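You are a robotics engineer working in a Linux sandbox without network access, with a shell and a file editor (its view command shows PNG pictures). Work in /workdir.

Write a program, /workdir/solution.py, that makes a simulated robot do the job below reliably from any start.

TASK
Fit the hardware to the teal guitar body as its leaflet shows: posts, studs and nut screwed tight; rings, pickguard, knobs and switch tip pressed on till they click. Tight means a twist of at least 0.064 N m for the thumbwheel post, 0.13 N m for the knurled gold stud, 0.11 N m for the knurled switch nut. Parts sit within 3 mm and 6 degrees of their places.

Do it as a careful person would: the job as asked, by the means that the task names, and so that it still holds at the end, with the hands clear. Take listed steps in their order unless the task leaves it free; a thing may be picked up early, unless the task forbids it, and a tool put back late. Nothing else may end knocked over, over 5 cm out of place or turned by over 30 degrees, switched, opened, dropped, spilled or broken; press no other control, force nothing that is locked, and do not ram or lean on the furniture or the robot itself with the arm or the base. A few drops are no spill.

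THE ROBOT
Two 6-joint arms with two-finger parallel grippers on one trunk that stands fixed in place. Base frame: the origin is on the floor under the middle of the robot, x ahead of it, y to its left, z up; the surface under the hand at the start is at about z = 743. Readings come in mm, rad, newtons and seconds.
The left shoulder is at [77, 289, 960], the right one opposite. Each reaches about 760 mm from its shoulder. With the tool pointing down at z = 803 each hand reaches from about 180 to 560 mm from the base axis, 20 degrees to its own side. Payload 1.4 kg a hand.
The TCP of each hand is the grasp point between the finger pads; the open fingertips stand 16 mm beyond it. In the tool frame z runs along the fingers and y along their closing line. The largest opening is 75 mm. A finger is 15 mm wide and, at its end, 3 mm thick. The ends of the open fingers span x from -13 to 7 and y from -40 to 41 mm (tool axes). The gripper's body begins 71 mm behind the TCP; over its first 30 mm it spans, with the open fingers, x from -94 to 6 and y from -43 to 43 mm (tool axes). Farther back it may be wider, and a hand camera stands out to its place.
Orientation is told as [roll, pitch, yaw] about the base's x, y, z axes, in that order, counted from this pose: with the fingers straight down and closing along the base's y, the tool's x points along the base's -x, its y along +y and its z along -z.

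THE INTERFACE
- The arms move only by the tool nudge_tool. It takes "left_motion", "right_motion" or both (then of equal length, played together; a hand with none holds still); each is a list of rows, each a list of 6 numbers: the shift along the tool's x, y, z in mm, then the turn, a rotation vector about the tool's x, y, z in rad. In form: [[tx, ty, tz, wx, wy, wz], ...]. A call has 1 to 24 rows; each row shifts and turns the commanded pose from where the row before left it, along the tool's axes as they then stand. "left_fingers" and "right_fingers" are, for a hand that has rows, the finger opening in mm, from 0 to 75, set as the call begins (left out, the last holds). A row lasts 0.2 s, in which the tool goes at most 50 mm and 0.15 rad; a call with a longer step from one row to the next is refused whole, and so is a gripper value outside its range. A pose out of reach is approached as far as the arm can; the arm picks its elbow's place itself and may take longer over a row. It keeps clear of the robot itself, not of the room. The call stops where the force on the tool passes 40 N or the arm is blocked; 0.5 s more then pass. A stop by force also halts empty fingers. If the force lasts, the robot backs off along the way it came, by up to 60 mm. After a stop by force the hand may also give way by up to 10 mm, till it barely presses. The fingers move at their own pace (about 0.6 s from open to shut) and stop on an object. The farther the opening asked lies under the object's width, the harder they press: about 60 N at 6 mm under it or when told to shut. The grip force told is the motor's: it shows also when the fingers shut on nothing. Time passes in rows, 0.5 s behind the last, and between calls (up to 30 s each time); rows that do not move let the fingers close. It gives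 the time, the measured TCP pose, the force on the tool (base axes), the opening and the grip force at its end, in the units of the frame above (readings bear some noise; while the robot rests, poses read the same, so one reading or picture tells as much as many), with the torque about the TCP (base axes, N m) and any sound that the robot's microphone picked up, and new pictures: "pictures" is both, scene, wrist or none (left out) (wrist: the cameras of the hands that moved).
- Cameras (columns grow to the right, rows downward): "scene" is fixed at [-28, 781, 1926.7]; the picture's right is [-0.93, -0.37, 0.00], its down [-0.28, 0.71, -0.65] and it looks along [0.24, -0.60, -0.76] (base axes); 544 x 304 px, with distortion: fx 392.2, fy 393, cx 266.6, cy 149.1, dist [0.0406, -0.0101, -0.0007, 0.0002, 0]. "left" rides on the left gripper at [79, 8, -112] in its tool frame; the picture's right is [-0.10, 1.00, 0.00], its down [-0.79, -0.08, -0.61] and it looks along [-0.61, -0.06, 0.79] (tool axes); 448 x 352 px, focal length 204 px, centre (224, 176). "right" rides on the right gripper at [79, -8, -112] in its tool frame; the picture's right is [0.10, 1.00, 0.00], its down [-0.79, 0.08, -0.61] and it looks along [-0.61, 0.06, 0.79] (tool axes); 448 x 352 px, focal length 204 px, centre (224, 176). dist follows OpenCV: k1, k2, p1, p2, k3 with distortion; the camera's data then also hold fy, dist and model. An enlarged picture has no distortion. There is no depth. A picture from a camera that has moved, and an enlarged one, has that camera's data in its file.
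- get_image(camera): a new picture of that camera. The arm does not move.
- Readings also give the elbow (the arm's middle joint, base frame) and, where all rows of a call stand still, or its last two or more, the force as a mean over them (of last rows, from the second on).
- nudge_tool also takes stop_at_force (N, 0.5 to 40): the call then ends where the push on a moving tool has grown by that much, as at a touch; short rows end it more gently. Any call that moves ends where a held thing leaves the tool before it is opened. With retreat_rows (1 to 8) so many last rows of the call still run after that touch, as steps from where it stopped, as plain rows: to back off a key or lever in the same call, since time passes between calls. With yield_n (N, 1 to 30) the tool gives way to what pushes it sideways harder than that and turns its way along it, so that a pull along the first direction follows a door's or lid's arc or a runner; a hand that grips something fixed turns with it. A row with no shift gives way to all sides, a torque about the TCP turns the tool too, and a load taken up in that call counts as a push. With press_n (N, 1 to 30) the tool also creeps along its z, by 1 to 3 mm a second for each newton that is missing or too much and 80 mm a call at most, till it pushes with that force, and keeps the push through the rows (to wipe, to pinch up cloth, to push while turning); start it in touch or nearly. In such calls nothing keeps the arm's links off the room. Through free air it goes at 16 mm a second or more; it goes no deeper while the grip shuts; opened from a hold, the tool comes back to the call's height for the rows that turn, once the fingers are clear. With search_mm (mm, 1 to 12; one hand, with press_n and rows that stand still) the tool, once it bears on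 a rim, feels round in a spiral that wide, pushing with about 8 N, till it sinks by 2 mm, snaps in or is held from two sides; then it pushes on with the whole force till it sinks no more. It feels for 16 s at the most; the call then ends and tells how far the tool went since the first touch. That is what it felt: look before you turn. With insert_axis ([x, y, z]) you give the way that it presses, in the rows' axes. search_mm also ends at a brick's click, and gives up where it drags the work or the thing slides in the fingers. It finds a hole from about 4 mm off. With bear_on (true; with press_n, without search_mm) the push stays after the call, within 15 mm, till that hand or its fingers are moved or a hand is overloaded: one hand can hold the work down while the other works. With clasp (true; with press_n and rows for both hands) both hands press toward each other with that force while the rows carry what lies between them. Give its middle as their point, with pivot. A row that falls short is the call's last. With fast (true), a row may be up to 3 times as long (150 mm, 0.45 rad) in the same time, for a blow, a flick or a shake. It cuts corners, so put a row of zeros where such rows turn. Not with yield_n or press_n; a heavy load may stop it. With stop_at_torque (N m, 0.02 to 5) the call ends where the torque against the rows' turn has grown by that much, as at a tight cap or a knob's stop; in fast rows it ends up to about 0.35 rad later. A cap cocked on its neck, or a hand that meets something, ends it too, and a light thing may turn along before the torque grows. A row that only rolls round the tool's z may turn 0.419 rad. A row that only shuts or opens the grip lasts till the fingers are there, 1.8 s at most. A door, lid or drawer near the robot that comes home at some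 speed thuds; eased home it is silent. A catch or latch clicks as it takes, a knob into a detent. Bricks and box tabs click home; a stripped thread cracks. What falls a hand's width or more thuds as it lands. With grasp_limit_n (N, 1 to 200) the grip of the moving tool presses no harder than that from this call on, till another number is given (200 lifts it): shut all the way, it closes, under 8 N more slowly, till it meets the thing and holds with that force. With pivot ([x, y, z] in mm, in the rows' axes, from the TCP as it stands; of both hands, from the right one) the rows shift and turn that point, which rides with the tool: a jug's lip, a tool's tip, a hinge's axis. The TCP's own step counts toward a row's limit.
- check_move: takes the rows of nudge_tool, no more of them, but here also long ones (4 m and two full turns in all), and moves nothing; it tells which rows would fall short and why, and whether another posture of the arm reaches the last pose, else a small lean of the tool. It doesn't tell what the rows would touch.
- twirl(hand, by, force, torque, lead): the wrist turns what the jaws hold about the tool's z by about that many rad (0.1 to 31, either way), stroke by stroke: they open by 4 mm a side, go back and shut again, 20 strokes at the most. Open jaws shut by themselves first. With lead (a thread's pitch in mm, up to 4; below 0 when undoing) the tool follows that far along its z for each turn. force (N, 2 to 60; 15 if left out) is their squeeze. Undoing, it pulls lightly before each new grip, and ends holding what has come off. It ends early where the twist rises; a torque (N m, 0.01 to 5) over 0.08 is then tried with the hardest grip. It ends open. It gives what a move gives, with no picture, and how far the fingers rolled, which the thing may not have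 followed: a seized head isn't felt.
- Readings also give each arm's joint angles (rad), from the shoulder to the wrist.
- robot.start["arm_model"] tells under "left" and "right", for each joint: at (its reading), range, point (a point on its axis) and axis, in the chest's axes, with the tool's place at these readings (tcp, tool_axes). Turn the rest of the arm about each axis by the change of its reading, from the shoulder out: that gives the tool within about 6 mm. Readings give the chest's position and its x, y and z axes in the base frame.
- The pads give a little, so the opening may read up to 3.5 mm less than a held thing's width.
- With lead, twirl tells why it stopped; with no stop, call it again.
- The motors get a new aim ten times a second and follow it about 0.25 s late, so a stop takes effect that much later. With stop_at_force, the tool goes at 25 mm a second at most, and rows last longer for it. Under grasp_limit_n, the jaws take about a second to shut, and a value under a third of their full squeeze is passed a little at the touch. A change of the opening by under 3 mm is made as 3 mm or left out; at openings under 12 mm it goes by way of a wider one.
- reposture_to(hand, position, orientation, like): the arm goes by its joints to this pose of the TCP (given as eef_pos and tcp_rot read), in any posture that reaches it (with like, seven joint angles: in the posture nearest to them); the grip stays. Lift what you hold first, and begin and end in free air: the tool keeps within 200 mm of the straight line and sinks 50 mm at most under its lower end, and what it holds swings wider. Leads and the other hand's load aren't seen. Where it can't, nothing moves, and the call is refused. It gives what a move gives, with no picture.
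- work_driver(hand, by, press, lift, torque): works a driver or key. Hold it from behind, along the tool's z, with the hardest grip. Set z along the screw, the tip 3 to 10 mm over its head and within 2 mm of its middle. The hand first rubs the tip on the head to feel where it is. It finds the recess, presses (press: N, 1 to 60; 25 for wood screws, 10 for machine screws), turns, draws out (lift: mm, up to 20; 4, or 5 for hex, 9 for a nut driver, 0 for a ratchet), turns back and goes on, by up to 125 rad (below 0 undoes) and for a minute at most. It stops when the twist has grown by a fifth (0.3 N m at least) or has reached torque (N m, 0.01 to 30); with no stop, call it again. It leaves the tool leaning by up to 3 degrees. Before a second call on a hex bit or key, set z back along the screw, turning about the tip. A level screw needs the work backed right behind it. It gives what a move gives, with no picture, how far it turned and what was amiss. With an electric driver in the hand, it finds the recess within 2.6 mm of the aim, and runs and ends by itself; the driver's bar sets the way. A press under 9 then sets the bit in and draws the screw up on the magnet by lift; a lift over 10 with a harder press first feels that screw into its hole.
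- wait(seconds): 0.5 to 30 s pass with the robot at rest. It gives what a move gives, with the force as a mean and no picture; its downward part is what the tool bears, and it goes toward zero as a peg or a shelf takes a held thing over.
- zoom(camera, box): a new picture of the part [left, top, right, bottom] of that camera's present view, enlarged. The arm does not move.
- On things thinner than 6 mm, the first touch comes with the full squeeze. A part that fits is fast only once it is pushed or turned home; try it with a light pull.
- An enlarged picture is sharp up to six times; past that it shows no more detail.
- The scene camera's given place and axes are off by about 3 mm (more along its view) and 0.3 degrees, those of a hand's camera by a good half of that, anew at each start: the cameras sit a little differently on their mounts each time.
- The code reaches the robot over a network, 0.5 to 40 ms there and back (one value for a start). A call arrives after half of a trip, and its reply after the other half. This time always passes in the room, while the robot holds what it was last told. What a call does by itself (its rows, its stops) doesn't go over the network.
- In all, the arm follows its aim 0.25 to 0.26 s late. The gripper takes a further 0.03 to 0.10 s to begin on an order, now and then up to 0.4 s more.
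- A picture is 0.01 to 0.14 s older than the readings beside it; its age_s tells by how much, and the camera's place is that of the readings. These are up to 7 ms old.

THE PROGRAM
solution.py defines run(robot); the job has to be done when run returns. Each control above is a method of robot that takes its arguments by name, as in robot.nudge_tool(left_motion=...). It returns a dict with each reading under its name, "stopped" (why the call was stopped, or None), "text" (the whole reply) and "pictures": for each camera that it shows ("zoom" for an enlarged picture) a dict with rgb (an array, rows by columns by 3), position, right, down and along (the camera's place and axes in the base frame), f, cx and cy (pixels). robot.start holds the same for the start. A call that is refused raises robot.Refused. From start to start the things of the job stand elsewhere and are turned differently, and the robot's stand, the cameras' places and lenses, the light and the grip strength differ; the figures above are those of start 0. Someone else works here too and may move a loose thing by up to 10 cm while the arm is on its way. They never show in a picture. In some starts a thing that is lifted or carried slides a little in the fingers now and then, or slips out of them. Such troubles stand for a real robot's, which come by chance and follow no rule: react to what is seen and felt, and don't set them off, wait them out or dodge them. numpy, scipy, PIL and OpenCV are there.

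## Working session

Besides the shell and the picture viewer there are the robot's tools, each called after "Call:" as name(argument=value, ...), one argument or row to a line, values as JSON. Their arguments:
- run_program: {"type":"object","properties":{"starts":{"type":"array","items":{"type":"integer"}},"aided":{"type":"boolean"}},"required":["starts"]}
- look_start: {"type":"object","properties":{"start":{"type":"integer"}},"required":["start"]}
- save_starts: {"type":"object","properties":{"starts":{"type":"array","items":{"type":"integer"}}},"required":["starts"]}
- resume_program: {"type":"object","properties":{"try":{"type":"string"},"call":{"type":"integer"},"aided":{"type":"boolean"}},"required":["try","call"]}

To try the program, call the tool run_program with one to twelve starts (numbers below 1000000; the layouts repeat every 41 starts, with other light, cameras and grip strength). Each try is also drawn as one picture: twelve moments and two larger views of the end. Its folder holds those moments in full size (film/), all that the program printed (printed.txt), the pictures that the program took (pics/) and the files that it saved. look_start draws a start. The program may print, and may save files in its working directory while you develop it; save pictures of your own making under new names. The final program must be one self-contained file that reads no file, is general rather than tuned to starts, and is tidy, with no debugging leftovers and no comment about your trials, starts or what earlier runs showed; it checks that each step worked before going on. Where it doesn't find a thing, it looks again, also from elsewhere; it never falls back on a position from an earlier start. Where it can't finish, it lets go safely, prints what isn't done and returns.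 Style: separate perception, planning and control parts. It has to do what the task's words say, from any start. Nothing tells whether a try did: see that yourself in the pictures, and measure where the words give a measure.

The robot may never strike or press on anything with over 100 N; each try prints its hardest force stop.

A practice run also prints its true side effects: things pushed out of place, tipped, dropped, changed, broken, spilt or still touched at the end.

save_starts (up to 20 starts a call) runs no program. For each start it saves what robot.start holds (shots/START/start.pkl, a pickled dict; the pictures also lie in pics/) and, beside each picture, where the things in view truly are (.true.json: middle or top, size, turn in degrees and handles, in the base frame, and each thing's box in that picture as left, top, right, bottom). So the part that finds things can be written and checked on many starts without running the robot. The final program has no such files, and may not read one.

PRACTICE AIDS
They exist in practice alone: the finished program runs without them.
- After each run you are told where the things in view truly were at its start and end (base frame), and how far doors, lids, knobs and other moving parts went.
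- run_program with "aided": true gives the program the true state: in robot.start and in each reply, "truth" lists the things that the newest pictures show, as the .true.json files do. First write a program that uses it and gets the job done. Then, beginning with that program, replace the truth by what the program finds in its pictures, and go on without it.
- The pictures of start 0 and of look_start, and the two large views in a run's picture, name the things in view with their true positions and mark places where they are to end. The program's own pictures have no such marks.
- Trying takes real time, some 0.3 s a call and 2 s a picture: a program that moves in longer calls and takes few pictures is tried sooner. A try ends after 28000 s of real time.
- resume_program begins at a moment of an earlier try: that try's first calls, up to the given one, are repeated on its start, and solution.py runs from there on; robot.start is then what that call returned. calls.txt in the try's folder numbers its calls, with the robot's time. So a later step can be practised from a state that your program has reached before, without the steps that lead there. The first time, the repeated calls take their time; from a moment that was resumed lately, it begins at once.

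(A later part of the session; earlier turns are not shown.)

Call:
run_program(
  starts=[246,248,250,252,254,256,258,261,262,264,266,268],
)

```text
start 246: the program ran to its end; ended at 1958 s after 1751 calls; force stops 0; side effects: none; picture: runs/046_start246/film.png
truly, at the start (base frame, mm): cream humbucker middle [299.0, -592.0, 751.0], turned -76.0 degrees; silver humbucker middle [444.0, -588.0, 751.0], turned 155.0 degrees; black humbucker middle [281.0, -484.0, 751.0], turned -100.0 degrees; saddle bridge middle [366.0, 337.0, 746.0], turned -144.0 degrees; gold tailpiece middle [571.0, 178.0, 747.0], turned -109.0 degrees; round switch plate middle [594.0, -413.0, 741.0], turned -40.0 degrees; thumbwheel post middle [544.0, 254.0, 755.0], turned -11.0 degrees; thumbwheel post middle [475.0, 246.0, 755.0], turned 151.0 degrees; knurled gold stud middle [371.0, 113.0, 753.0], turned 65.0 degrees; knurled gold stud middle [533.0, 299.0, 753.0], turned 123.0 degrees; pickup ring middle [433.0, -416.0, 744.0], turned -90.0 degrees; pickup ring middle [431.0, -487.0, 744.0], turned -97.0 degrees; pickup ring middle [734.0, -398.0, 744.0], turned 101.0 degrees; cream pickguard middle [536.0, -465.0, 755.0], turned -90.0 degrees; amber volume knob middle [590.0, 254.0, 748.0], turned 162.0 degrees; amber volume knob middle [267.0, 167.0, 748.0], turned -136.0 degrees
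truly, at the end (base frame, mm): cream humbucker middle [420.0, -232.0, 784.0], turned -90.0 degrees; silver humbucker middle [420.0, -176.0, 784.0], turned -90.0 degrees; black humbucker middle [419.0, -120.0, 784.0], turned -90.0 degrees; saddle bridge middle [420.0, -73.0, 800.0], turned -90.0 degrees; gold tailpiece middle [420.0, -26.0, 792.0], turned -90.0 degrees; round switch plate middle [505.0, -292.0, 786.0], turned -21.0 degrees; thumbwheel post middle [383.0, -74.0, 791.0], turned 105.0 degrees; thumbwheel post middle [457.0, -74.0, 791.0], turned 108.0 degrees; knurled gold stud middle [379.0, -26.0, 788.0], turned 89.0 degrees; knurled gold stud middle [461.0, -26.0, 788.0], turned 119.0 degrees; pickup ring middle [420.0, -120.0, 789.0], turned -90.0 degrees; pickup ring middle [420.0, -176.0, 789.0], turned -90.0 degrees; pickup ring middle [420.0, -232.0, 789.0], turned 90.0 degrees; cream pickguard middle [348.0, -206.0, 793.0], turned -90.0 degrees; amber volume knob middle [294.0, -56.0, 796.0], turned -122.0 degrees; amber volume knob middle [322.0, -102.0, 796.0], turned 135.0 degrees
Trying again: the switch tip does not click.
All the hardware is fitted.

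start 248: the program ran to its end; ended at 2114 s after 1817 calls; force stops 0; side effects: none; picture: runs/046_start248/film.png
truly, at the start (base frame, mm): cream humbucker middle [243.0, -538.0, 751.0], turned 46.0 degrees; silver humbucker middle [257.0, -460.0, 751.0], turned 84.0 degrees; black humbucker middle [214.0, -632.0, 751.0], turned -169.0 degrees; saddle bridge middle [487.0, 80.0, 746.0], turned -60.0 degrees; gold tailpiece middle [349.0, 303.0, 747.0], turned -37.0 degrees; round switch plate middle [394.0, -560.0, 746.0], turned -158.0 degrees; thumbwheel post middle [247.0, 211.0, 755.0], turned -153.0 degrees; thumbwheel post middle [450.0, 198.0, 755.0], turned -109.0 degrees; knurled gold stud middle [628.0, 120.0, 753.0], turned 104.0 degrees; knurled gold stud middle [234.0, 164.0, 753.0], turned 67.0 degrees; pickup ring middle [607.0, -468.0, 744.0], turned -55.0 degrees; pickup ring middle [380.0, -548.0, 744.0], turned -119.0 degrees; pickup ring middle [377.0, -662.0, 744.0], turned 84.0 degrees; cream pickguard middle [486.0, -515.0, 755.0], turned -90.0 degrees; amber volume knob middle [532.0, 302.0, 748.0], turned 174.0 degrees; amber volume knob middle [469.0, 142.0, 748.0], turned -126.0 degrees
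truly, at the end (base frame, mm): cream humbucker middle [370.0, -282.0, 784.0], turned 90.0 degrees; silver humbucker middle [369.0, -225.0, 784.0], turned 90.0 degrees; black humbucker middle [369.0, -170.0, 784.0], turned -90.0 degrees; saddle bridge middle [370.0, -124.0, 800.0], turned -90.0 degrees; gold tailpiece middle [369.0, -77.0, 792.0], turned -90.0 degrees; round switch plate middle [454.0, -343.0, 786.0], turned 135.0 degrees; thumbwheel post middle [333.0, -124.0, 791.0], turned -4.0 degrees; thumbwheel post middle [407.0, -124.0, 791.0], turned -136.0 degrees; knurled gold stud middle [411.0, -76.0, 788.0], turned 77.0 degrees; knurled gold stud middle [329.0, -76.0, 788.0], turned 70.0 degrees; pickup ring middle [370.0, -170.0, 789.0], turned -90.0 degrees; pickup ring middle [370.0, -282.0, 789.0], turned -90.0 degrees; pickup ring middle [370.0, -226.0, 789.0], turned -90.0 degrees; cream pickguard middle [298.0, -256.0, 793.0], turned -90.0 degrees; amber volume knob middle [244.0, -106.0, 796.0], turned 27.0 degrees; amber volume knob middle [272.0, -152.0, 796.0], turned -7.0 degrees
Trying again: the black humbucker is not where it was.
All the hardware is fitted.

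start 250: the program ran to its end; ended at 2940 s after 2741 calls; force stops 0; side effects: none; picture: runs/046_start250/film.png
truly, at the start (base frame, mm): cream humbucker middle [276.0, -595.0, 751.0], turned -176.0 degrees; silver humbucker middle [275.0, -392.0, 751.0], turned 87.0 degrees; black humbucker middle [299.0, -501.0, 751.0], turned -56.0 degrees; saddle bridge middle [320.0, 285.0, 746.0], turned 73.0 degrees; gold tailpiece middle [558.0, 189.0, 747.0], turned 101.0 degrees; round switch plate middle [646.0, -555.0, 741.0], turned 149.0 degrees; thumbwheel post middle [604.0, 105.0, 755.0], turned 96.0 degrees; thumbwheel post middle [478.0, 159.0, 755.0], turned 27.0 degrees; knurled gold stud middle [392.0, 362.0, 753.0], turned 88.0 degrees; knurled gold stud middle [334.0, 201.0, 753.0], turned 66.0 degrees; pickup ring middle [428.0, -428.0, 744.0], turned -97.0 degrees; pickup ring middle [433.0, -511.0, 744.0], turned -85.0 degrees; pickup ring middle [394.0, -587.0, 744.0], turned 101.0 degrees; cream pickguard middle [546.0, -466.0, 755.0], turned -90.0 degrees; amber volume knob middle [759.0, 118.0, 748.0], turned -143.0 degrees; amber volume knob middle [524.0, 301.0, 748.0], turned -159.0 degrees
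truly, at the end (base frame, mm): cream humbucker middle [420.0, -232.0, 784.0], turned -90.0 degrees; silver humbucker middle [420.0, -176.0, 784.0], turned 90.0 degrees; black humbucker middle [420.0, -120.0, 784.0], turned -90.0 degrees; saddle bridge middle [420.0, -73.0, 800.0], turned 90.0 degrees; gold tailpiece middle [419.0, -26.0, 792.0], turned 89.0 degrees; round switch plate middle [646.0, -555.0, 741.0], turned 149.0 degrees; thumbwheel post middle [457.0, -74.0, 791.0], turned 80.0 degrees; thumbwheel post middle [383.0, -74.0, 791.0], turned -35.0 degrees; knurled gold stud middle [461.0, -26.0, 788.0], turned 94.0 degrees; knurled gold stud middle [379.0, -26.0, 788.0], turned 64.0 degrees; pickup ring middle [420.0, -120.0, 789.0], turned -90.0 degrees; pickup ring middle [420.0, -176.0, 789.0], turned -90.0 degrees; pickup ring middle [420.0, -232.0, 789.0], turned 90.0 degrees; cream pickguard middle [348.0, -206.0, 793.0], turned -90.0 degrees; amber volume knob middle [789.0, 82.0, 748.0], turned 138.0 degrees; amber volume knob middle [322.0, -102.0, 796.0], turned -41.0 degrees
Trying again: the right arm: stopped in row 13 (right hand): the held thing left the tool; the commanded pose is now the measured one.
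Trying again: the amber knob does not get to its place.
Trying again: the amber knob does not get to its place.
Trying again: the hands have no way to move the amber knob.
Trying again: the hands have no way to move the amber knob.
Trying again: the hands have no way to move the amber knob.
Trying again: the hands have no way to move the amber knob.
Trying again: the hands have no way to move the amber knob.
Trying again: the hands have no way to move the amber knob.
Trying again: the hands have no way to move the amber knob.
Trying again: the hands have no way to move the amber knob.
Stopping: a amber knob could not be fitted.
Not done: amber knob, switch plate, switch nut, switch tip

start 252: the program ran to its end; ended at 2037 s after 1775 calls; force stops 0; side effects: none; picture: runs/046_start252/film.png
truly, at the start (base frame, mm): cream humbucker middle [236.0, -646.0, 751.0], turned -81.0 degrees; silver humbucker middle [215.0, -501.0, 751.0], turned 50.0 degrees; black humbucker middle [323.0, -544.0, 751.0], turned -96.0 degrees; saddle bridge middle [443.0, 276.0, 746.0], turned 59.0 degrees; gold tailpiece middle [487.0, 103.0, 747.0], turned -35.0 degrees; round switch plate middle [529.0, -529.0, 745.0], turned 24.0 degrees; thumbwheel post middle [303.0, 62.0, 755.0], turned -166.0 degrees; thumbwheel post middle [216.0, 177.0, 755.0], turned -3.0 degrees; knurled gold stud middle [316.0, 245.0, 753.0], turned -26.0 degrees; knurled gold stud middle [353.0, 154.0, 753.0], turned 15.0 degrees; pickup ring middle [368.0, -472.0, 744.0], turned -96.0 degrees; pickup ring middle [592.0, -543.0, 744.0], turned 172.0 degrees; pickup ring middle [344.0, -632.0, 744.0], turned -98.0 degrees; cream pickguard middle [486.0, -515.0, 755.0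], turned -90.0 degrees; amber volume knob middle [345.0, 53.0, 748.0], turned -5.0 degrees; amber volume knob middle [265.0, 138.0, 748.0], turned 80.0 degrees
truly, at the end (base frame, mm): cream humbucker middle [370.0, -282.0, 784.0], turned -90.0 degrees; silver humbucker middle [369.0, -226.0, 784.0], turned 90.0 degrees; black humbucker middle [370.0, -170.0, 784.0], turned -90.0 degrees; saddle bridge middle [370.0, -123.0, 800.0], turned 90.0 degrees; gold tailpiece middle [369.0, -75.0, 792.0], turned 90.0 degrees; round switch plate middle [454.0, -341.0, 786.0], turned 123.0 degrees; thumbwheel post middle [407.0, -124.0, 791.0], turned -31.0 degrees; thumbwheel post middle [333.0, -124.0, 791.0], turned 43.0 degrees; knurled gold stud middle [411.0, -76.0, 788.0], turned -7.0 degrees; knurled gold stud middle [329.0, -76.0, 788.0], turned 53.0 degrees; pickup ring middle [370.0, -170.0, 789.0], turned -90.0 degrees; pickup ring middle [370.0, -226.0, 789.0], turned -90.0 degrees; pickup ring middle [370.0, -282.0, 789.0], turned -90.0 degrees; cream pickguard middle [298.0, -256.0, 793.0], turned -90.0 degrees; amber volume knob middle [272.0, -152.0, 796.0], turned 12.0 degrees; amber volume knob middle [244.0, -106.0, 796.0], turned 99.0 degrees
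Trying again: the switch plate sticks on its way down.
All the hardware is fitted.

start 254: the program ran to its end; ended at 2159 s after 1870 calls; force stops 0; side effects: none; picture: runs/046_start254/film.png
truly, at the start (base frame, mm): cream humbucker middle [625.0, -502.0, 751.0], turned -162.0 degrees; silver humbucker middle [348.0, -414.0, 751.0], turned 101.0 degrees; black humbucker middle [307.0, -496.0, 751.0], turned 129.0 degrees; saddle bridge middle [389.0, 187.0, 746.0], turned 176.0 degrees; gold tailpiece middle [736.0, 89.0, 747.0], turned 47.0 degrees; round switch plate middle [578.0, -417.0, 745.0], turned -155.0 degrees; thumbwheel post middle [497.0, 118.0, 755.0], turned -161.0 degrees; knurled gold stud middle [260.0, 201.0, 753.0], turned -153.0 degrees; knurled gold stud middle [386.0, 357.0, 753.0], turned -126.0 degrees; pickup ring middle [448.0, -408.0, 744.0], turned 97.0 degrees; pickup ring middle [447.0, -509.0, 744.0], turned 28.0 degrees; pickup ring middle [335.0, -590.0, 744.0], turned -105.0 degrees; cream pickguard middle [536.0, -465.0, 755.0], turned -90.0 degrees; amber volume knob middle [335.0, 139.0, 748.0], turned -106.0 degrees; amber volume knob middle [326.0, 283.0, 748.0], turned -59.0 degrees; black tone knob middle [604.0, 176.0, 748.0], turned -163.0 degrees
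truly, at the end (base frame, mm): cream humbucker middle [420.0, -232.0, 784.0], turned -90.0 degrees; silver humbucker middle [420.0, -176.0, 784.0], turned 90.0 degrees; black humbucker middle [420.0, -120.0, 784.0], turned -90.0 degrees; saddle bridge middle [420.0, -73.0, 800.0], turned -90.0 degrees; gold tailpiece middle [419.0, -26.0, 792.0], turned 89.0 degrees; round switch plate middle [505.0, -291.0, 786.0], turned -122.0 degrees; thumbwheel post middle [457.0, -74.0, 791.0], turned -161.0 degrees; thumbwheel post middle [383.0, -74.0, 791.0], turned 129.0 degrees; knurled gold stud middle [379.0, -26.0, 788.0], turned -111.0 degrees; knurled gold stud middle [461.0, -26.0, 788.0], turned -61.0 degrees; pickup ring middle [420.0, -120.0, 789.0], turned 90.0 degrees; pickup ring middle [420.0, -176.0, 789.0], turned 90.0 degrees; pickup ring middle [420.0, -232.0, 789.0], turned -90.0 degrees; cream pickguard middle [348.0, -206.0, 793.0], turned -90.0 degrees; amber volume knob middle [322.0, -102.0, 796.0], turned -30.0 degrees; amber volume knob middle [294.0, -56.0, 796.0], turned -105.0 degrees
All the hardware is fitted.

start 256: the program ran to its end; ended at 1918 s after 1696 calls; force stops 0; side effects: none; picture: runs/046_start256/film.png
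truly, at the start (base frame, mm): cream humbucker middle [238.0, -530.0, 751.0], turned 32.0 degrees; silver humbucker middle [231.0, -369.0, 751.0], turned -102.0 degrees; black humbucker middle [261.0, -433.0, 751.0], turned 94.0 degrees; saddle bridge middle [313.0, 171.0, 746.0], turned 101.0 degrees; gold tailpiece middle [524.0, 216.0, 747.0], turned -6.0 degrees; round switch plate middle [307.0, -515.0, 741.0], turned 175.0 degrees; thumbwheel post middle [573.0, 218.0, 755.0], turned 121.0 degrees; thumbwheel post middle [585.0, 283.0, 755.0], turned 44.0 degrees; knurled gold stud middle [476.0, 167.0, 753.0], turned 29.0 degrees; knurled gold stud middle [460.0, 218.0, 753.0], turned -27.0 degrees; pickup ring middle [363.0, -380.0, 744.0], turned -88.0 degrees; pickup ring middle [391.0, -447.0, 744.0], turned -90.0 degrees; pickup ring middle [648.0, -384.0, 744.0], turned 168.0 degrees; cream pickguard middle [494.0, -411.0, 755.0], turned -95.0 degrees; amber volume knob middle [623.0, 181.0, 748.0], turned 137.0 degrees; amber volume knob middle [473.0, 329.0, 748.0], turned -137.0 degrees
truly, at the end (base frame, mm): cream humbucker middle [370.0, -182.0, 784.0], turned 90.0 degrees; silver humbucker middle [370.0, -126.0, 784.0], turned -90.0 degrees; black humbucker middle [370.0, -70.0, 784.0], turned 90.0 degrees; saddle bridge middle [370.0, -23.0, 800.0], turned 90.0 degrees; gold tailpiece middle [369.0, 24.0, 792.0], turned -91.0 degrees; round switch plate middle [454.0, -242.0, 786.0], turned 166.0 degrees; thumbwheel post middle [407.0, -24.0, 791.0], turned 76.0 degrees; thumbwheel post middle [333.0, -24.0, 791.0], turned 163.0 degrees; knurled gold stud middle [329.0, 24.0, 788.0], turned 41.0 degrees; knurled gold stud middle [411.0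, 24.0, 788.0], turned -18.0 degrees; pickup ring middle [370.0, -70.0, 789.0], turned -90.0 degrees; pickup ring middle [370.0, -126.0, 789.0], turned -90.0 degrees; pickup ring middle [370.0, -182.0, 789.0], turned 90.0 degrees; cream pickguard middle [298.0, -156.0, 793.0], turned -90.0 degrees; amber volume knob middle [272.0, -52.0, 796.0], turned 46.0 degrees; amber volume knob middle [244.0, -6.0, 796.0], turned -76.0 degrees
All the hardware is fitted.

start 258: the program ran to its end; ended at 2049 s after 1783 calls; force stops 0; side effects: none; picture: runs/046_start258/film.png
truly, at the start (base frame, mm): cream humbucker middle [285.0, -481.0, 751.0], turned 161.0 degrees; silver humbucker middle [286.0, -318.0, 751.0], turned -61.0 degrees; black humbucker middle [317.0, -406.0, 751.0], turned -95.0 degrees; saddle bridge middle [542.0, 285.0, 746.0], turned 171.0 degrees; gold tailpiece middle [665.0, 275.0, 747.0], turned 36.0 degrees; round switch plate middle [439.0, -450.0, 748.0], turned 68.0 degrees; thumbwheel post middle [362.0, 299.0, 755.0], turned -134.0 degrees; thumbwheel post middle [510.0, 204.0, 755.0], turned -23.0 degrees; knurled gold stud middle [488.0, 412.0, 753.0], turned 12.0 degrees; knurled gold stud middle [421.0, 392.0, 753.0], turned -165.0 degrees; pickup ring middle [405.0, -325.0, 744.0], turned -93.0 degrees; pickup ring middle [425.0, -396.0, 744.0], turned -90.0 degrees; pickup ring middle [417.0, -497.0, 744.0], turned 168.0 degrees; cream pickguard middle [545.0, -359.0, 755.0], turned -90.0 degrees; amber volume knob middle [648.0, 381.0, 748.0], turned 153.0 degrees; amber volume knob middle [355.0, 382.0, 748.0], turned 13.0 degrees
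truly, at the end (base frame, mm): cream humbucker middle [420.0, -132.0, 784.0], turned 90.0 degrees; silver humbucker middle [420.0, -76.0, 784.0], turned -90.0 degrees; black humbucker middle [420.0, -20.0, 784.0], turned -90.0 degrees; saddle bridge middle [420.0, 27.0, 800.0], turned -90.0 degrees; gold tailpiece middle [419.0, 74.0, 792.0], turned 89.0 degrees; round switch plate middle [504.0, -193.0, 786.0], turned -162.0 degrees; thumbwheel post middle [383.0, 26.0, 791.0], turned -12.0 degrees; thumbwheel post middle [457.0, 26.0, 791.0], turned -5.0 degrees; knurled gold stud middle [461.0, 74.0, 788.0], turned 49.0 degrees; knurled gold stud middle [379.0, 74.0, 788.0], turned -141.0 degrees; pickup ring middle [420.0, -20.0, 789.0], turned -90.0 degrees; pickup ring middle [420.0, -76.0, 789.0], turned -90.0 degrees; pickup ring middle [420.0, -132.0, 789.0], turned 90.0 degrees; cream pickguard middle [348.0, -106.0, 793.0], turned -90.0 degrees; amber volume knob middle [294.0, 44.0, 796.0], turned 81.0 degrees; amber volume knob middle [322.0, -2.0, 796.0], turned 59.0 degrees
All the hardware is fitted.

start 261: the program ran to its end; ended at 2060 s after 1801 calls; force stops 0; side effects: none; picture: runs/046_start261/film.png
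truly, at the start (base frame, mm): cream humbucker middle [341.0, -475.0, 751.0], turned -23.0 degrees; silver humbucker middle [292.0, -334.0, 751.0], turned -90.0 degrees; black humbucker middle [272.0, -445.0, 751.0], turned -3.0 degrees; saddle bridge middle [482.0, 396.0, 746.0], turned 81.0 degrees; gold tailpiece middle [587.0, 224.0, 747.0], turned 46.0 degrees; round switch plate middle [378.0, -329.0, 749.0], turned -34.0 degrees; thumbwheel post middle [365.0, 382.0, 755.0], turned 94.0 degrees; thumbwheel post middle [665.0, 244.0, 755.0], turned 18.0 degrees; knurled gold stud middle [601.0, 315.0, 753.0], turned 109.0 degrees; knurled gold stud middle [471.0, 322.0, 753.0], turned 106.0 degrees; pickup ring middle [403.0, -319.0, 744.0], turned -82.0 degrees; pickup ring middle [443.0, -442.0, 744.0], turned -60.0 degrees; pickup ring middle [606.0, -423.0, 744.0], turned -174.0 degrees; cream pickguard middle [534.0, -373.0, 755.0], turned -89.0 degrees; amber volume knob middle [386.0, 496.0, 748.0], turned 24.0 degrees; amber volume knob middle [543.0, 344.0, 748.0], turned 68.0 degrees
truly, at the end (base frame, mm): cream humbucker middle [420.0, -132.0, 784.0], turned -90.0 degrees; silver humbucker middle [419.0, -76.0, 784.0], turned -90.0 degrees; black humbucker middle [419.0, -20.0, 784.0], turned 90.0 degrees; saddle bridge middle [420.0, 27.0, 800.0], turned 90.0 degrees; gold tailpiece middle [419.0, 74.0, 792.0], turned 89.0 degrees; round switch plate middle [503.0, -192.0, 786.0], turned 0.0 degrees; thumbwheel post middle [383.0, 26.0, 791.0], turned -2.0 degrees; thumbwheel post middle [457.0, 26.0, 791.0], turned -11.0 degrees; knurled gold stud middle [461.0, 74.0, 788.0], turned 87.0 degrees; knurled gold stud middle [379.0, 74.0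, 788.0], turned 89.0 degrees; pickup ring middle [420.0, -132.0, 789.0], turned -90.0 degrees; pickup ring middle [420.0, -20.0, 789.0], turned -90.0 degrees; pickup ring middle [420.0, -76.0, 789.0], turned -90.0 degrees; cream pickguard middle [348.0, -106.0, 793.0], turned -90.0 degrees; amber volume knob middle [294.0, 44.0, 796.0], turned 113.0 degrees; amber volume knob middle [322.0, -2.0, 796.0], turned -5.0 degrees
Trying again: the switch nut is not where it was.
All the hardware is fitted.

start 262: the program ran to its end; ended at 2266 s after 2032 calls; force stops 0; side effects: none; picture: runs/046_start262/film.png
truly, at the start (base frame, mm): cream humbucker middle [436.0, -504.0, 751.0], turned -176.0 degrees; silver humbucker middle [273.0, -388.0, 751.0], turned -159.0 degrees; black humbucker middle [275.0, -497.0, 751.0], turned 168.0 degrees; saddle bridge middle [742.0, 247.0, 746.0], turned -29.0 degrees; gold tailpiece middle [562.0, 290.0, 747.0], turned 0.0 degrees; round switch plate middle [684.0, -297.0, 741.0], turned 106.0 degrees; thumbwheel post middle [265.0, 436.0, 755.0], turned 176.0 degrees; thumbwheel post middle [378.0, 384.0, 755.0], turned -40.0 degrees; knurled gold stud middle [502.0, 221.0, 753.0], turned 144.0 degrees; knurled gold stud middle [615.0, 262.0, 753.0], turned -28.0 degrees; pickup ring middle [411.0, -313.0, 744.0], turned -88.0 degrees; pickup ring middle [384.0, -393.0, 744.0], turned 65.0 degrees; pickup ring middle [646.0, -443.0, 744.0], turned -79.0 degrees; cream pickguard middle [539.0, -398.0, 755.0], turned -87.0 degrees; amber volume knob middle [508.0, 357.0, 748.0], turned -130.0 degrees; amber volume knob middle [320.0, 403.0, 748.0], turned -131.0 degrees
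truly, at the end (base frame, mm): cream humbucker middle [419.0, -132.0, 784.0], turned 90.0 degrees; silver humbucker middle [420.0, -76.0, 784.0], turned -90.0 degrees; black humbucker middle [419.0, -20.0, 784.0], turned -90.0 degrees; saddle bridge middle [420.0, 27.0, 800.0], turned 90.0 degrees; gold tailpiece middle [419.0, 74.0, 792.0], turned -91.0 degrees; round switch plate middle [503.0, -192.0, 786.0], turned -22.0 degrees; thumbwheel post middle [383.0, 26.0, 791.0], turned -169.0 degrees; thumbwheel post middle [457.0, 26.0, 791.0], turned -99.0 degrees; knurled gold stud middle [379.0, 74.0, 788.0], turned -172.0 degrees; knurled gold stud middle [461.0, 74.0, 788.0], turned -52.0 degrees; pickup ring middle [420.0, -20.0, 789.0], turned -90.0 degrees; pickup ring middle [420.0, -76.0, 789.0], turned 90.0 degrees; pickup ring middle [420.0, -132.0, 789.0], turned -90.0 degrees; cream pickguard middle [348.0, -106.0, 793.0], turned -90.0 degrees; amber volume knob middle [294.0, 44.0, 796.0], turned -8.0 degrees; amber volume knob middle [322.0, -2.0, 796.0], turned -58.0 degrees
Trying again: the bridge is not where it was.
Trying again: the cream humbucker is not where it was.
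All the hardware is fitted.

start 264: the program ran to its end; ended at 1957 s after 1730 calls; force stops 0; side effects: none; picture: runs/046_start264/film.png
truly, at the start (base frame, mm): cream humbucker middle [318.0, -496.0, 751.0], turned -96.0 degrees; silver humbucker middle [332.0, -412.0, 751.0], turned -97.0 degrees; black humbucker middle [450.0, -423.0, 751.0], turned -108.0 degrees; saddle bridge middle [542.0, 202.0, 746.0], turned -46.0 degrees; gold tailpiece middle [426.0, 369.0, 747.0], turned 58.0 degrees; round switch plate middle [610.0, -410.0, 741.0], turned 14.0 degrees; thumbwheel post middle [374.0, 184.0, 755.0], turned 36.0 degrees; thumbwheel post middle [531.0, 290.0, 755.0], turned 69.0 degrees; knurled gold stud middle [587.0, 123.0, 753.0], turned 145.0 degrees; pickup ring middle [741.0, -440.0, 744.0], turned 88.0 degrees; pickup ring middle [430.0, -495.0, 744.0], turned -84.0 degrees; pickup ring middle [435.0, -593.0, 744.0], turned 144.0 degrees; cream pickguard middle [536.0, -465.0, 755.0], turned -90.0 degrees; amber volume knob middle [312.0, 251.0, 748.0], turned -171.0 degrees; amber volume knob middle [638.0, 287.0, 748.0], turned -156.0 degrees; black tone knob middle [646.0, 178.0, 748.0], turned -28.0 degrees
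truly, at the end (base frame, mm): cream humbucker middle [420.0, -232.0, 784.0], turned -90.0 degrees; silver humbucker middle [419.0, -176.0, 784.0], turned -90.0 degrees; black humbucker middle [419.0, -120.0, 784.0], turned -90.0 degrees; saddle bridge middle [420.0, -73.0, 800.0], turned -90.0 degrees; gold tailpiece middle [419.0, -26.0, 792.0], turned 89.0 degrees; round switch plate middle [503.0, -292.0, 786.0], turned -103.0 degrees; thumbwheel post middle [457.0, -74.0, 791.0], turned 19.0 degrees; thumbwheel post middle [383.0, -74.0, 791.0], turned -9.0 degrees; knurled gold stud middle [379.0, -26.0, 788.0], turned 95.0 degrees; knurled gold stud middle [461.0, -26.0, 788.0], turned 38.0 degrees; pickup ring middle [420.0, -176.0, 789.0], turned 90.0 degrees; pickup ring middle [420.0, -120.0, 789.0], turned -90.0 degrees; pickup ring middle [420.0, -232.0, 789.0], turned -90.0 degrees; cream pickguard middle [348.0, -206.0, 793.0], turned -90.0 degrees; amber volume knob middle [322.0, -102.0, 796.0], turned 70.0 degrees; amber volume knob middle [294.0, -56.0, 796.0], turned 98.0 degrees
All the hardware is fitted.

start 266: the program ran to its end; ended at 2122 s after 1905 calls; force stops 0; side effects: none; picture: runs/046_start266/film.png
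truly, at the start (base frame, mm): cream humbucker middle [376.0, -530.0, 751.0], turned 52.0 degrees; silver humbucker middle [294.0, -500.0, 751.0], turned 7.0 degrees; black humbucker middle [368.0, -438.0, 751.0], turned -38.0 degrees; saddle bridge middle [576.0, 210.0, 746.0], turned 154.0 degrees; gold tailpiece middle [678.0, 178.0, 747.0], turned -83.0 degrees; round switch plate middle [517.0, -345.0, 741.0], turned 7.0 degrees; thumbwheel post middle [435.0, 317.0, 755.0], turned -162.0 degrees; thumbwheel post middle [559.0, 280.0, 755.0], turned 46.0 degrees; knurled gold stud middle [620.0, 292.0, 753.0], turned -89.0 degrees; knurled gold stud middle [315.0, 250.0, 753.0], turned -20.0 degrees; pickup ring middle [694.0, -486.0, 744.0], turned -135.0 degrees; pickup ring middle [493.0, -415.0, 744.0], turned -87.0 degrees; pickup ring middle [499.0, -515.0, 744.0], turned -148.0 degrees; cream pickguard middle [584.0, -415.0, 755.0], turned -95.0 degrees; amber volume knob middle [458.0, 427.0, 748.0], turned 120.0 degrees; amber volume knob middle [366.0, 327.0, 748.0], turned -139.0 degrees
truly, at the end (base frame, mm): cream humbucker middle [470.0, -182.0, 784.0], turned 90.0 degrees; silver humbucker middle [470.0, -126.0, 784.0], turned 90.0 degrees; black humbucker middle [470.0, -70.0, 784.0], turned -90.0 degrees; saddle bridge middle [469.0, -23.0, 800.0], turned 90.0 degrees; gold tailpiece middle [469.0, 25.0, 792.0], turned -91.0 degrees; round switch plate middle [553.0, -242.0, 786.0], turned -155.0 degrees; thumbwheel post middle [433.0, -24.0, 791.0], turned 107.0 degrees; thumbwheel post middle [507.0, -24.0, 791.0], turned 76.0 degrees; knurled gold stud middle [511.0, 24.0, 788.0], turned -130.0 degrees; knurled gold stud middle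 [429.0, 24.0, 788.0], turned -25.0 degrees; pickup ring middle [470.0, -182.0, 789.0], turned -90.0 degrees; pickup ring middle [470.0, -70.0, 789.0], turned -90.0 degrees; pickup ring middle [470.0, -126.0, 789.0], turned -90.0 degrees; cream pickguard middle [398.0, -156.0, 793.0], turned -90.0 degrees; amber volume knob middle [344.0, -6.0, 796.0], turned -16.0 degrees; amber volume knob middle [372.0, -52.0, 796.0], turned 132.0 degrees
All the hardware is fitted.

start 268: the program ran to its end; ended at 2060 s after 1795 calls; force stops 0; side effects: none; picture: runs/046_start268/film.png
truly, at the start (base frame, mm): cream humbucker middle [333.0, -475.0, 751.0], turned -180.0 degrees; silver humbucker middle [429.0, -410.0, 751.0], turned -1.0 degrees; black humbucker middle [340.0, -390.0, 751.0], turned -98.0 degrees; saddle bridge middle [500.0, 256.0, 746.0], turned -6.0 degrees; gold tailpiece middle [745.0, 243.0, 747.0], turned -66.0 degrees; round switch plate middle [542.0, -400.0, 758.0], turned 5.0 degrees; thumbwheel post middle [282.0, 232.0, 755.0], turned -103.0 degrees; thumbwheel post middle [356.0, 455.0, 755.0], turned 89.0 degrees; knurled gold stud middle [593.0, 331.0, 753.0], turned 39.0 degrees; knurled gold stud middle [406.0, 352.0, 753.0], turned 11.0 degrees; pickup ring middle [444.0, -323.0, 744.0], turned -88.0 degrees; pickup ring middle [288.0, -311.0, 744.0], turned -86.0 degrees; pickup ring middle [708.0, -470.0, 744.0], turned 179.0 degrees; cream pickguard middle [543.0, -364.0, 755.0], turned -96.0 degrees; amber volume knob middle [613.0, 151.0, 748.0], turned -165.0 degrees; amber volume knob middle [373.0, 256.0, 748.0], turned -123.0 degrees
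truly, at the end (base frame, mm): cream humbucker middle [420.0, -132.0, 784.0], turned -90.0 degrees; silver humbucker middle [420.0, -76.0, 784.0], turned -90.0 degrees; black humbucker middle [420.0, -20.0, 784.0], turned -90.0 degrees; saddle bridge middle [420.0, 27.0, 800.0], turned 90.0 degrees; gold tailpiece middle [419.0, 75.0, 792.0], turned -90.0 degrees; round switch plate middle [503.0, -191.0, 786.0], turned -174.0 degrees; thumbwheel post middle [457.0, 26.0, 791.0], turned 165.0 degrees; thumbwheel post middle [383.0, 26.0, 791.0], turned 13.0 degrees; knurled gold stud middle [461.0, 74.0, 788.0], turned 16.0 degrees; knurled gold stud middle [379.0, 74.0, 788.0], turned 43.0 degrees; pickup ring middle [420.0, -20.0, 789.0], turned -90.0 degrees; pickup ring middle [420.0, -76.0, 789.0], turned -90.0 degrees; pickup ring middle [420.0, -132.0, 789.0], turned 90.0 degrees; cream pickguard middle [348.0, -106.0, 793.0], turned -90.0 degrees; amber volume knob middle [294.0, 44.0, 796.0], turned -33.0 degrees; amber volume knob middle [322.0, -2.0, 796.0], turned -153.0 degrees
Trying again: the silver humbucker is not where it was.
All the hardware is fitted.
```

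```bash
cd /workdir && ls runs/046_start250 runs/046_start250/film | head -40; python -c "
from PIL import Image
print(Image.open('runs/046_start250/film.png').size)
import glob
for f in sorted(glob.glob('runs/046_start250/film/*')): print(f, Image.open(f).size)
"; ls runs/046_start250/pics | wc -l; cat runs/046_start250/printed.txt | head -30
```

```text
runs/046_start250:
calls.txt
film
film.png
pics
printed.txt
solution.py

runs/046_start250/film:
00_0s.png
01_59s.png
02_115s.png
03_292s.png
04_454s.png
05_696s.png
06_953s.png
07_1172s.png
08_1441s.png
09_1970s.png
10_2426s.png
11_2940s.png
(1280, 1000)
runs/046_start250/film/00_0s.png (640, 400)
runs/046_start250/film/01_59s.png (640, 400)
runs/046_start250/film/02_115s.png (640, 400)
runs/046_start250/film/03_292s.png (640, 400)
runs/046_start250/film/04_454s.png (640, 400)
runs/046_start250/film/05_696s.png (640, 400)
runs/046_start250/film/06_953s.png (640, 400)
runs/046_start250/film/07_1172s.png (640, 400)
runs/046_start250/film/08_1441s.png (640, 400)
runs/046_start250/film/09_1970s.png (640, 400)
runs/046_start250/film/10_2426s.png (640, 400)
runs/046_start250/film/11_2940s.png (640, 400)
2596
Trying again: the right arm: stopped in row 13 (right hand): the held thing left the tool; the commanded pose is now the measured one.
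Trying again: the amber knob does not get to its place.
Trying again: the amber knob does not get to its place.
Trying again: the hands have no way to move the amber knob.
Trying again: the hands have no way to move the amber knob.
Trying again: the hands have no way to move the amber knob.
Trying again: the hands have no way to move the amber knob.
Trying again: the hands have no way to move the amber knob.
Trying again: the hands have no way to move the amber knob.
Trying again: the hands have no way to move the amber knob.
Trying again: the hands have no way to move the amber knob.
Stopping: a amber knob could not be fitted.
Not done: amber knob, switch plate, switch nut, switch tip
```

View /workdir/runs/046_start250/film.png

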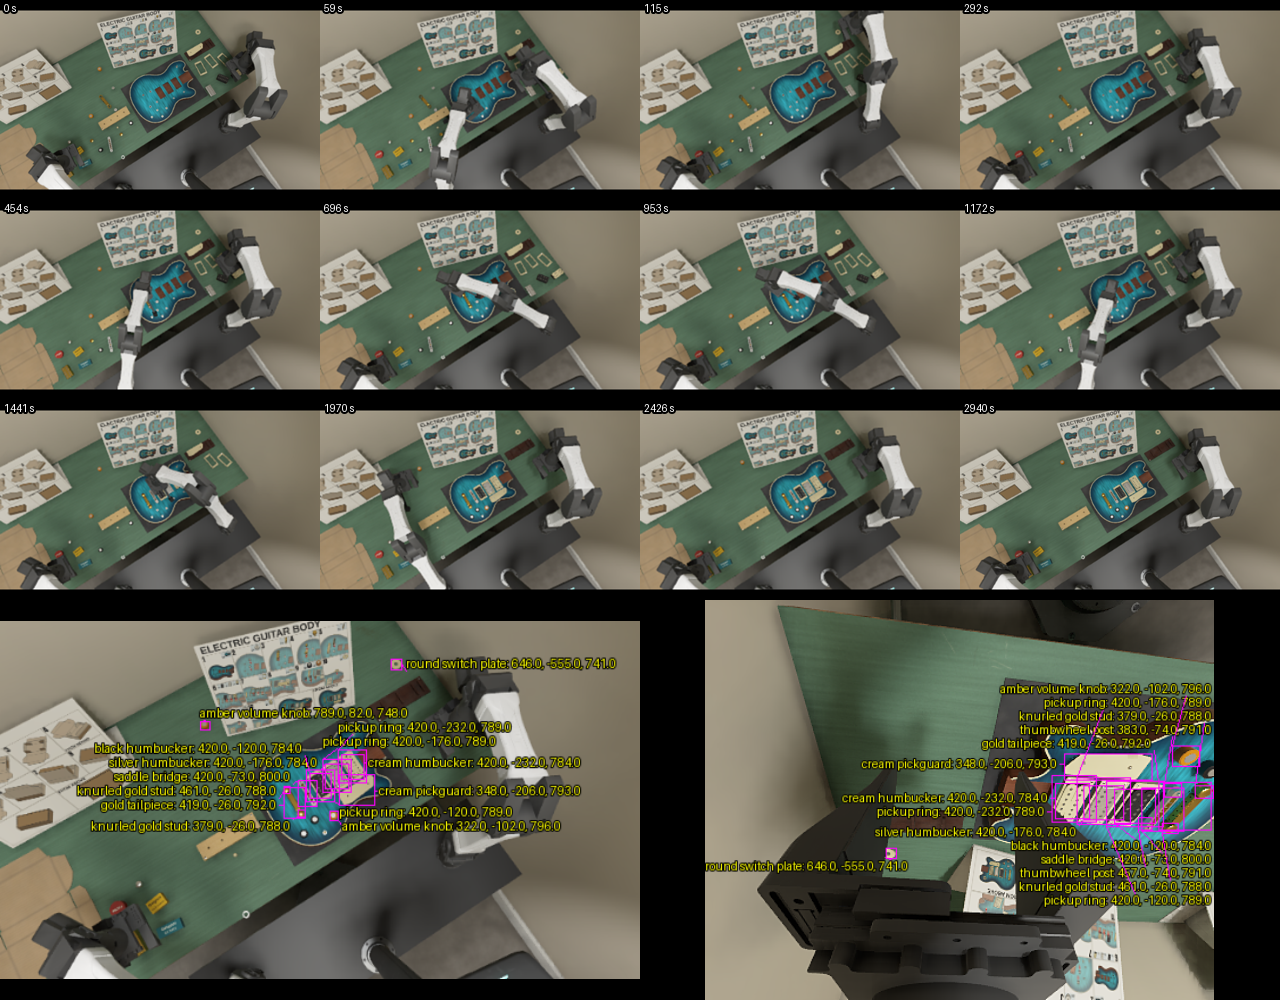

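```bash
cd /workdir && wc -l src/*; grep -n "does not get to its place\|have no way to move" src/*; sed -n 1,5p runs/046_start250/calls.txt | cut -c1-400
```

```text
    22 src/00_head.py
   253 src/10_geometry.py
    67 src/15_kinematics.py
   250 src/20_models.py
   259 src/30_fitting.py
    84 src/35_colours.py
   193 src/37_parts.py
   269 src/40_bench.py
   109 src/45_closeup.py
   462 src/50_planning.py
   235 src/60_arm.py
   158 src/70_survey.py
   365 src/80_skills.py
   240 src/90_job.py
  2966 total
src/80_skills.py:145:            raise Trouble(f"the hands have no way to move the {self.kind.name}")
src/90_job.py:183:        raise Trouble(f"the {part.kind.name} does not get to its place")
1 0.0 s zoom
2 0.1 s zoom
3 0.8 s reposture_to
4 2.4 s nudge_tool
5 3.1 s reposture_to
```

```bash
cd /workdir && cat src/90_job.py | head -c 29000
```

```text
# =====================================================================================================
# THE JOB: the leaflet's steps, each checked and, if need be, tried again
# =====================================================================================================

ATTEMPTS = 10
MISHAPS = Trouble, ValueError, cv2.error    # a fit to a poor picture may also break down in its arithmetic


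def lies_on(upper, lower):
    """Whether a loose part rests on another."""
    if upper is lower or upper.pose is None or upper.seat is not None or upper.fast or upper.middle[2] < lower.middle[2] - 2:
        return False
    outlines = [cv2.convexHull(np.float32(part.corners[:, :2])) for part in (upper, lower)]
    return cv2.intersectConvexConvex(*outlines)[0] > 25 and (lean(upper.pose) > lean(lower.pose) + 0.1
                                                             or upper.middle[2] > lower.middle[2] + 2)


class Fitter:
    def __init__(self, robot):
        self.robot = Robot(robot)
        self.surveyor = Surveyor(self.robot)
        self.done, self.in_hand = 0, None

    @property
    def bench(self):
        return self.robot.bench

    def work(self):
        self.surveyor.calibrate()
        self.surveyor.look_over()
        for kind, seat in STEPS:
            self.do_step(kind, seat)
            self.done += 1

    def do_step(self, kind, seat):
        if kind is STUD and not self.clamped:    # both studs go in before one is turned, to keep the tailpiece in place
            self.persist(self.set_in, STUD, dict(STEPS)[STUD])
        height = self.persist(self.fit_part, kind, seat)
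        if kind is STUD and height > 0.6:
            self.bed_tailpiece()

    def persist(self, action, kind, seat):
        """Do something with a part of a kind and a seat; after trouble, look again and try anew."""
        failures = {part: 0 for part in self.bench.parts if part.kind is kind and part.seat is None}
        for attempt in range(ATTEMPTS):
            part = min(failures, key=lambda each: self.reluctance(each, seat) + 1000 * (failures[each] // 3))
            try:
                if attempt and kind is STUD:
                    self.check_tailpiece()
                return action(part, seat)
            except MISHAPS as trouble:
                print(f"Trying again: {trouble}.")
                say('TROUBLE', trouble, [(f.name, f.lineno) for f in __import__('traceback').extract_tb(trouble.__traceback__)][1:])  #D
                failures[part] += 1
                self.recover()
        raise Trouble(f"a {kind.name} could not be fitted")

    def distance(self, part, seat):
        return length((part.middle - origin(self.bench.body @ seat))[:2])

    def reluctance(self, part, seat):
        """Of parts that are alike, the one that is in the seat already comes first, then one that lies free and near."""
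        if part.pose is None:
            return 900
        for kind, other in STEPS:
            if kind is part.kind and self.distance(part, other) < 12:
                return -np.inf if other is seat else np.inf
        return self.distance(part, seat) + 400 * any(lies_on(other, part) for other in self.bench.parts)

    def in_seat(self, part, seat, highest):
        """Whether a part is on its seat's axis, upright, and not higher over it than it may be."""
        offset, kind = inverse(self.bench.body @ seat) @ part.pose, part.kind
        askew = abs(wrap(heading(offset), 2 * np.pi / kind.folds)) * kind.shape.radius if kind.folds else 0
        return length(offset[:2, 3]) + askew < part.leeway and -5 < offset[2, 3] < highest and lean(offset) < 0.1

    def looks_seated(self, part, seat):
        """Whether a first look, or else both of two more from other sides, show a part in its seat."""
        def agrees(roll):
            Hand(self.robot, self.surveyor.face(part.middle, 230, roll), part).look(seat, 4)
            return self.in_seat(part, seat, part.kind.caught)

        return agrees(0) or (agrees(1.2) and agrees(-1.2))

    def set_in(self, part, seat):
        """Put a part into its seat, unless it is there already; one that clicks is pressed home."""
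        kind, self.in_hand = part.kind, part
        if part.pose is None:
            self.surveyor.look_for(part)
        seated = self.distance(part, seat) < 20 and self.looks_seated(part, seat)
        part.fast = part.fast and self.distance(part, seat) < 8
        if not part.fast and (kind.clicks or kind in HUMBUCKERS or not seated):
            hand = self.fetch(part, seat)
            turned = hand.bring(seat)
            try:
                hand.insert(turned)
            finally:
                part.fast = kind.clicks and hand.arm.clicked
            hand.let_go()
            hand.look(turned, 3)
        if not self.in_seat(part, seat, kind.caught if kind.torque else part.leeway):
            raise Trouble(f"the {kind.name} is not in its seat")

    def tighten(self, part, seat):
        """A stud that still stands high is first turned with the fingers over the tailpiece, where they have more room."""
        self.in_hand, part.fast = part, True
        for rise in (5, 0) if part.kind is STUD and not self.in_seat(part, seat, 4.5) else (0,):
            sweep = best_sweep(self.robot.arms, rise, self.bench, part, seat)
            hand = Hand(self.robot, sweep.arm, part)
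            say('sweep', sweep.arm.side, rise, sweep.tilt, sweep.ahead, sweep.first - sweep.last)  #D
            hand.screw(seat, sweep)
        hand.look(seat, 3)
        if not self.in_seat(part, seat, part.leeway):
            raise Trouble(f"the {part.kind.name} is not screwed home")

    def fit_part(self, part, seat):
        """Put a part into its seat and make it fast; tell how high over the seat it seems to be."""
        self.set_in(part, seat)
        if part.kind is STUD:
            self.check_tailpiece()
        if part.kind.torque:
            self.tighten(part, seat)
        height = (inverse(self.bench.body @ seat) @ part.pose)[2, 3]
        self.bench.set_seat(part, seat)
        return height

    @property
    def clamped(self):
        return any(part.kind is STUD and part.fast for part in self.bench.parts)

    def reopen(self, kind):
        """Take the fitted parts of a kind as not yet done; tell their seats."""
        fitted = {part: part.seat for part in self.bench.parts if part.kind is kind and part.seat is not None}
        for part in fitted:
            self.bench.set_seat(part, None)
        return list(fitted.values())

    def check_tailpiece(self):
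        """Till a stud clamps it, the tailpiece lies on two low bushings and is easily knocked off them."""
        if not self.clamped:
            self.reopen(TAILPIECE)
            self.persist(self.fit_part, TAILPIECE, dict(STEPS)[TAILPIECE])

    def bed_tailpiece(self):
        """A stud that is tight too high clamps the tailpiece on top of its bushings: ease the studs and jog it down."""
        seats = self.reopen(STUD)
        for seat in seats:
            self.persist(self.slacken, STUD, seat)
        self.persist(self.jog, TAILPIECE, *self.reopen(TAILPIECE))
        for seat in seats:
            self.persist(self.fit_part, STUD, seat)

    def slacken(self, part, seat):
        self.in_hand, sweep = part, best_sweep(self.robot.arms, 0, self.bench, part, seat)
        Hand(self.robot, sweep.arm, part).slacken(seat, sweep)

    def jog(self, part, seat):
        move = self.approach(part, seat)
        if move is not None:
            hand = Hand(self.robot, move.arm, part)
            hand.seize(move.grasp, move.width)
            turned = seat @ turn(Z * np.pi * round(heading(hand.look(seat, 3)) / np.pi))
            hand.rub(turned, part.kind.entries[0], 2.5)
            hand.press(turned, 7)
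            hand.let_go()
        self.bench.set_seat(part, seat)

    def fetch(self, part, seat):
        """Get a part into a hand that can fit it or, with no seat given, only out of the way."""
        for other in self.bench.parts:
            if seat is not None and lies_on(other, part):
                self.fetch(other, None)
        for _ in range(7):
            move = self.approach(part, seat)
            if move is None:
                self.draw_nearer(part)
                continue
            hand = Hand(self.robot, move.arm, part)
            hand.take(move.grasp, move.width)
            if not move.last:
                hand.put_down(move.target)
            if move.last or seat is None:
                return hand
        raise Trouble(f"the {part.kind.name} does not get to its place")

    def draw_nearer(self, part):
        before = part.middle
        way = Hand(self.robot, nearest_of(self.robot.arms, before), part).draw_nearer()
        self.surveyor.look_for(part)
        part.snags = part.snags + [unit(way)] if (part.middle - before) @ unit(way) < 2.5 else []

    def approach(self, part, seat):
        """Plan a part's next move and go there, till what is seen from close by bears the plan out."""
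        self.in_hand, before = part, None
        for _ in range(3):
            move = next_move(self.bench, self.robot.arms, part, None if seat is None else self.bench.body @ seat)
            if move is None or (before is not None and move.like(before)):
                break
            Hand(self.robot, move.arm, part).approach(move.grasp, move.width)
            before = move
        return move

    def free_hands(self):
        """Put down or let go of whatever is held, and lift the hands clear."""
        for arm in self.robot.arms:
            hand = arm.held and Hand(self.robot, arm, arm.held)
            if hand and not hand.part.fast and not arm.empty:
                with suppress(Trouble):
                    arm.relax(3)
                    hand.lift(35)
                    hand.put_down(spare_place(self.bench, arm))
            with suppress(Trouble):
                if arm.held:
                    hand.let_go()
                elif arm.tool[2, 3] < BODY_LEVEL + 60:
                    arm.relax(3, opening=arm.opening + 8)
                    arm.glide(within_reach(arm, arm.tool, 40), 8)

    def recover(self):
        self.free_hands()
        with suppress(*MISHAPS):
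            self.surveyor.look_at_body()
            self.surveyor.check_on(self.in_hand)

    def stand_clear(self):
        self.free_hands()
        for arm in self.robot.arms:
            with suppress(Trouble):
                self.robot.park(arm)


def run(robot):
    fitter = Fitter(robot)
    try:
        fitter.work()
        print("All the hardware is fitted.")
    except MISHAPS as trouble:
        print(f"Stopping: {trouble}.")
        print("Not done:", ", ".join(kind.name for kind, _ in STEPS[fitter.done:]))
    finally:
        fitter.stand_clear()
```

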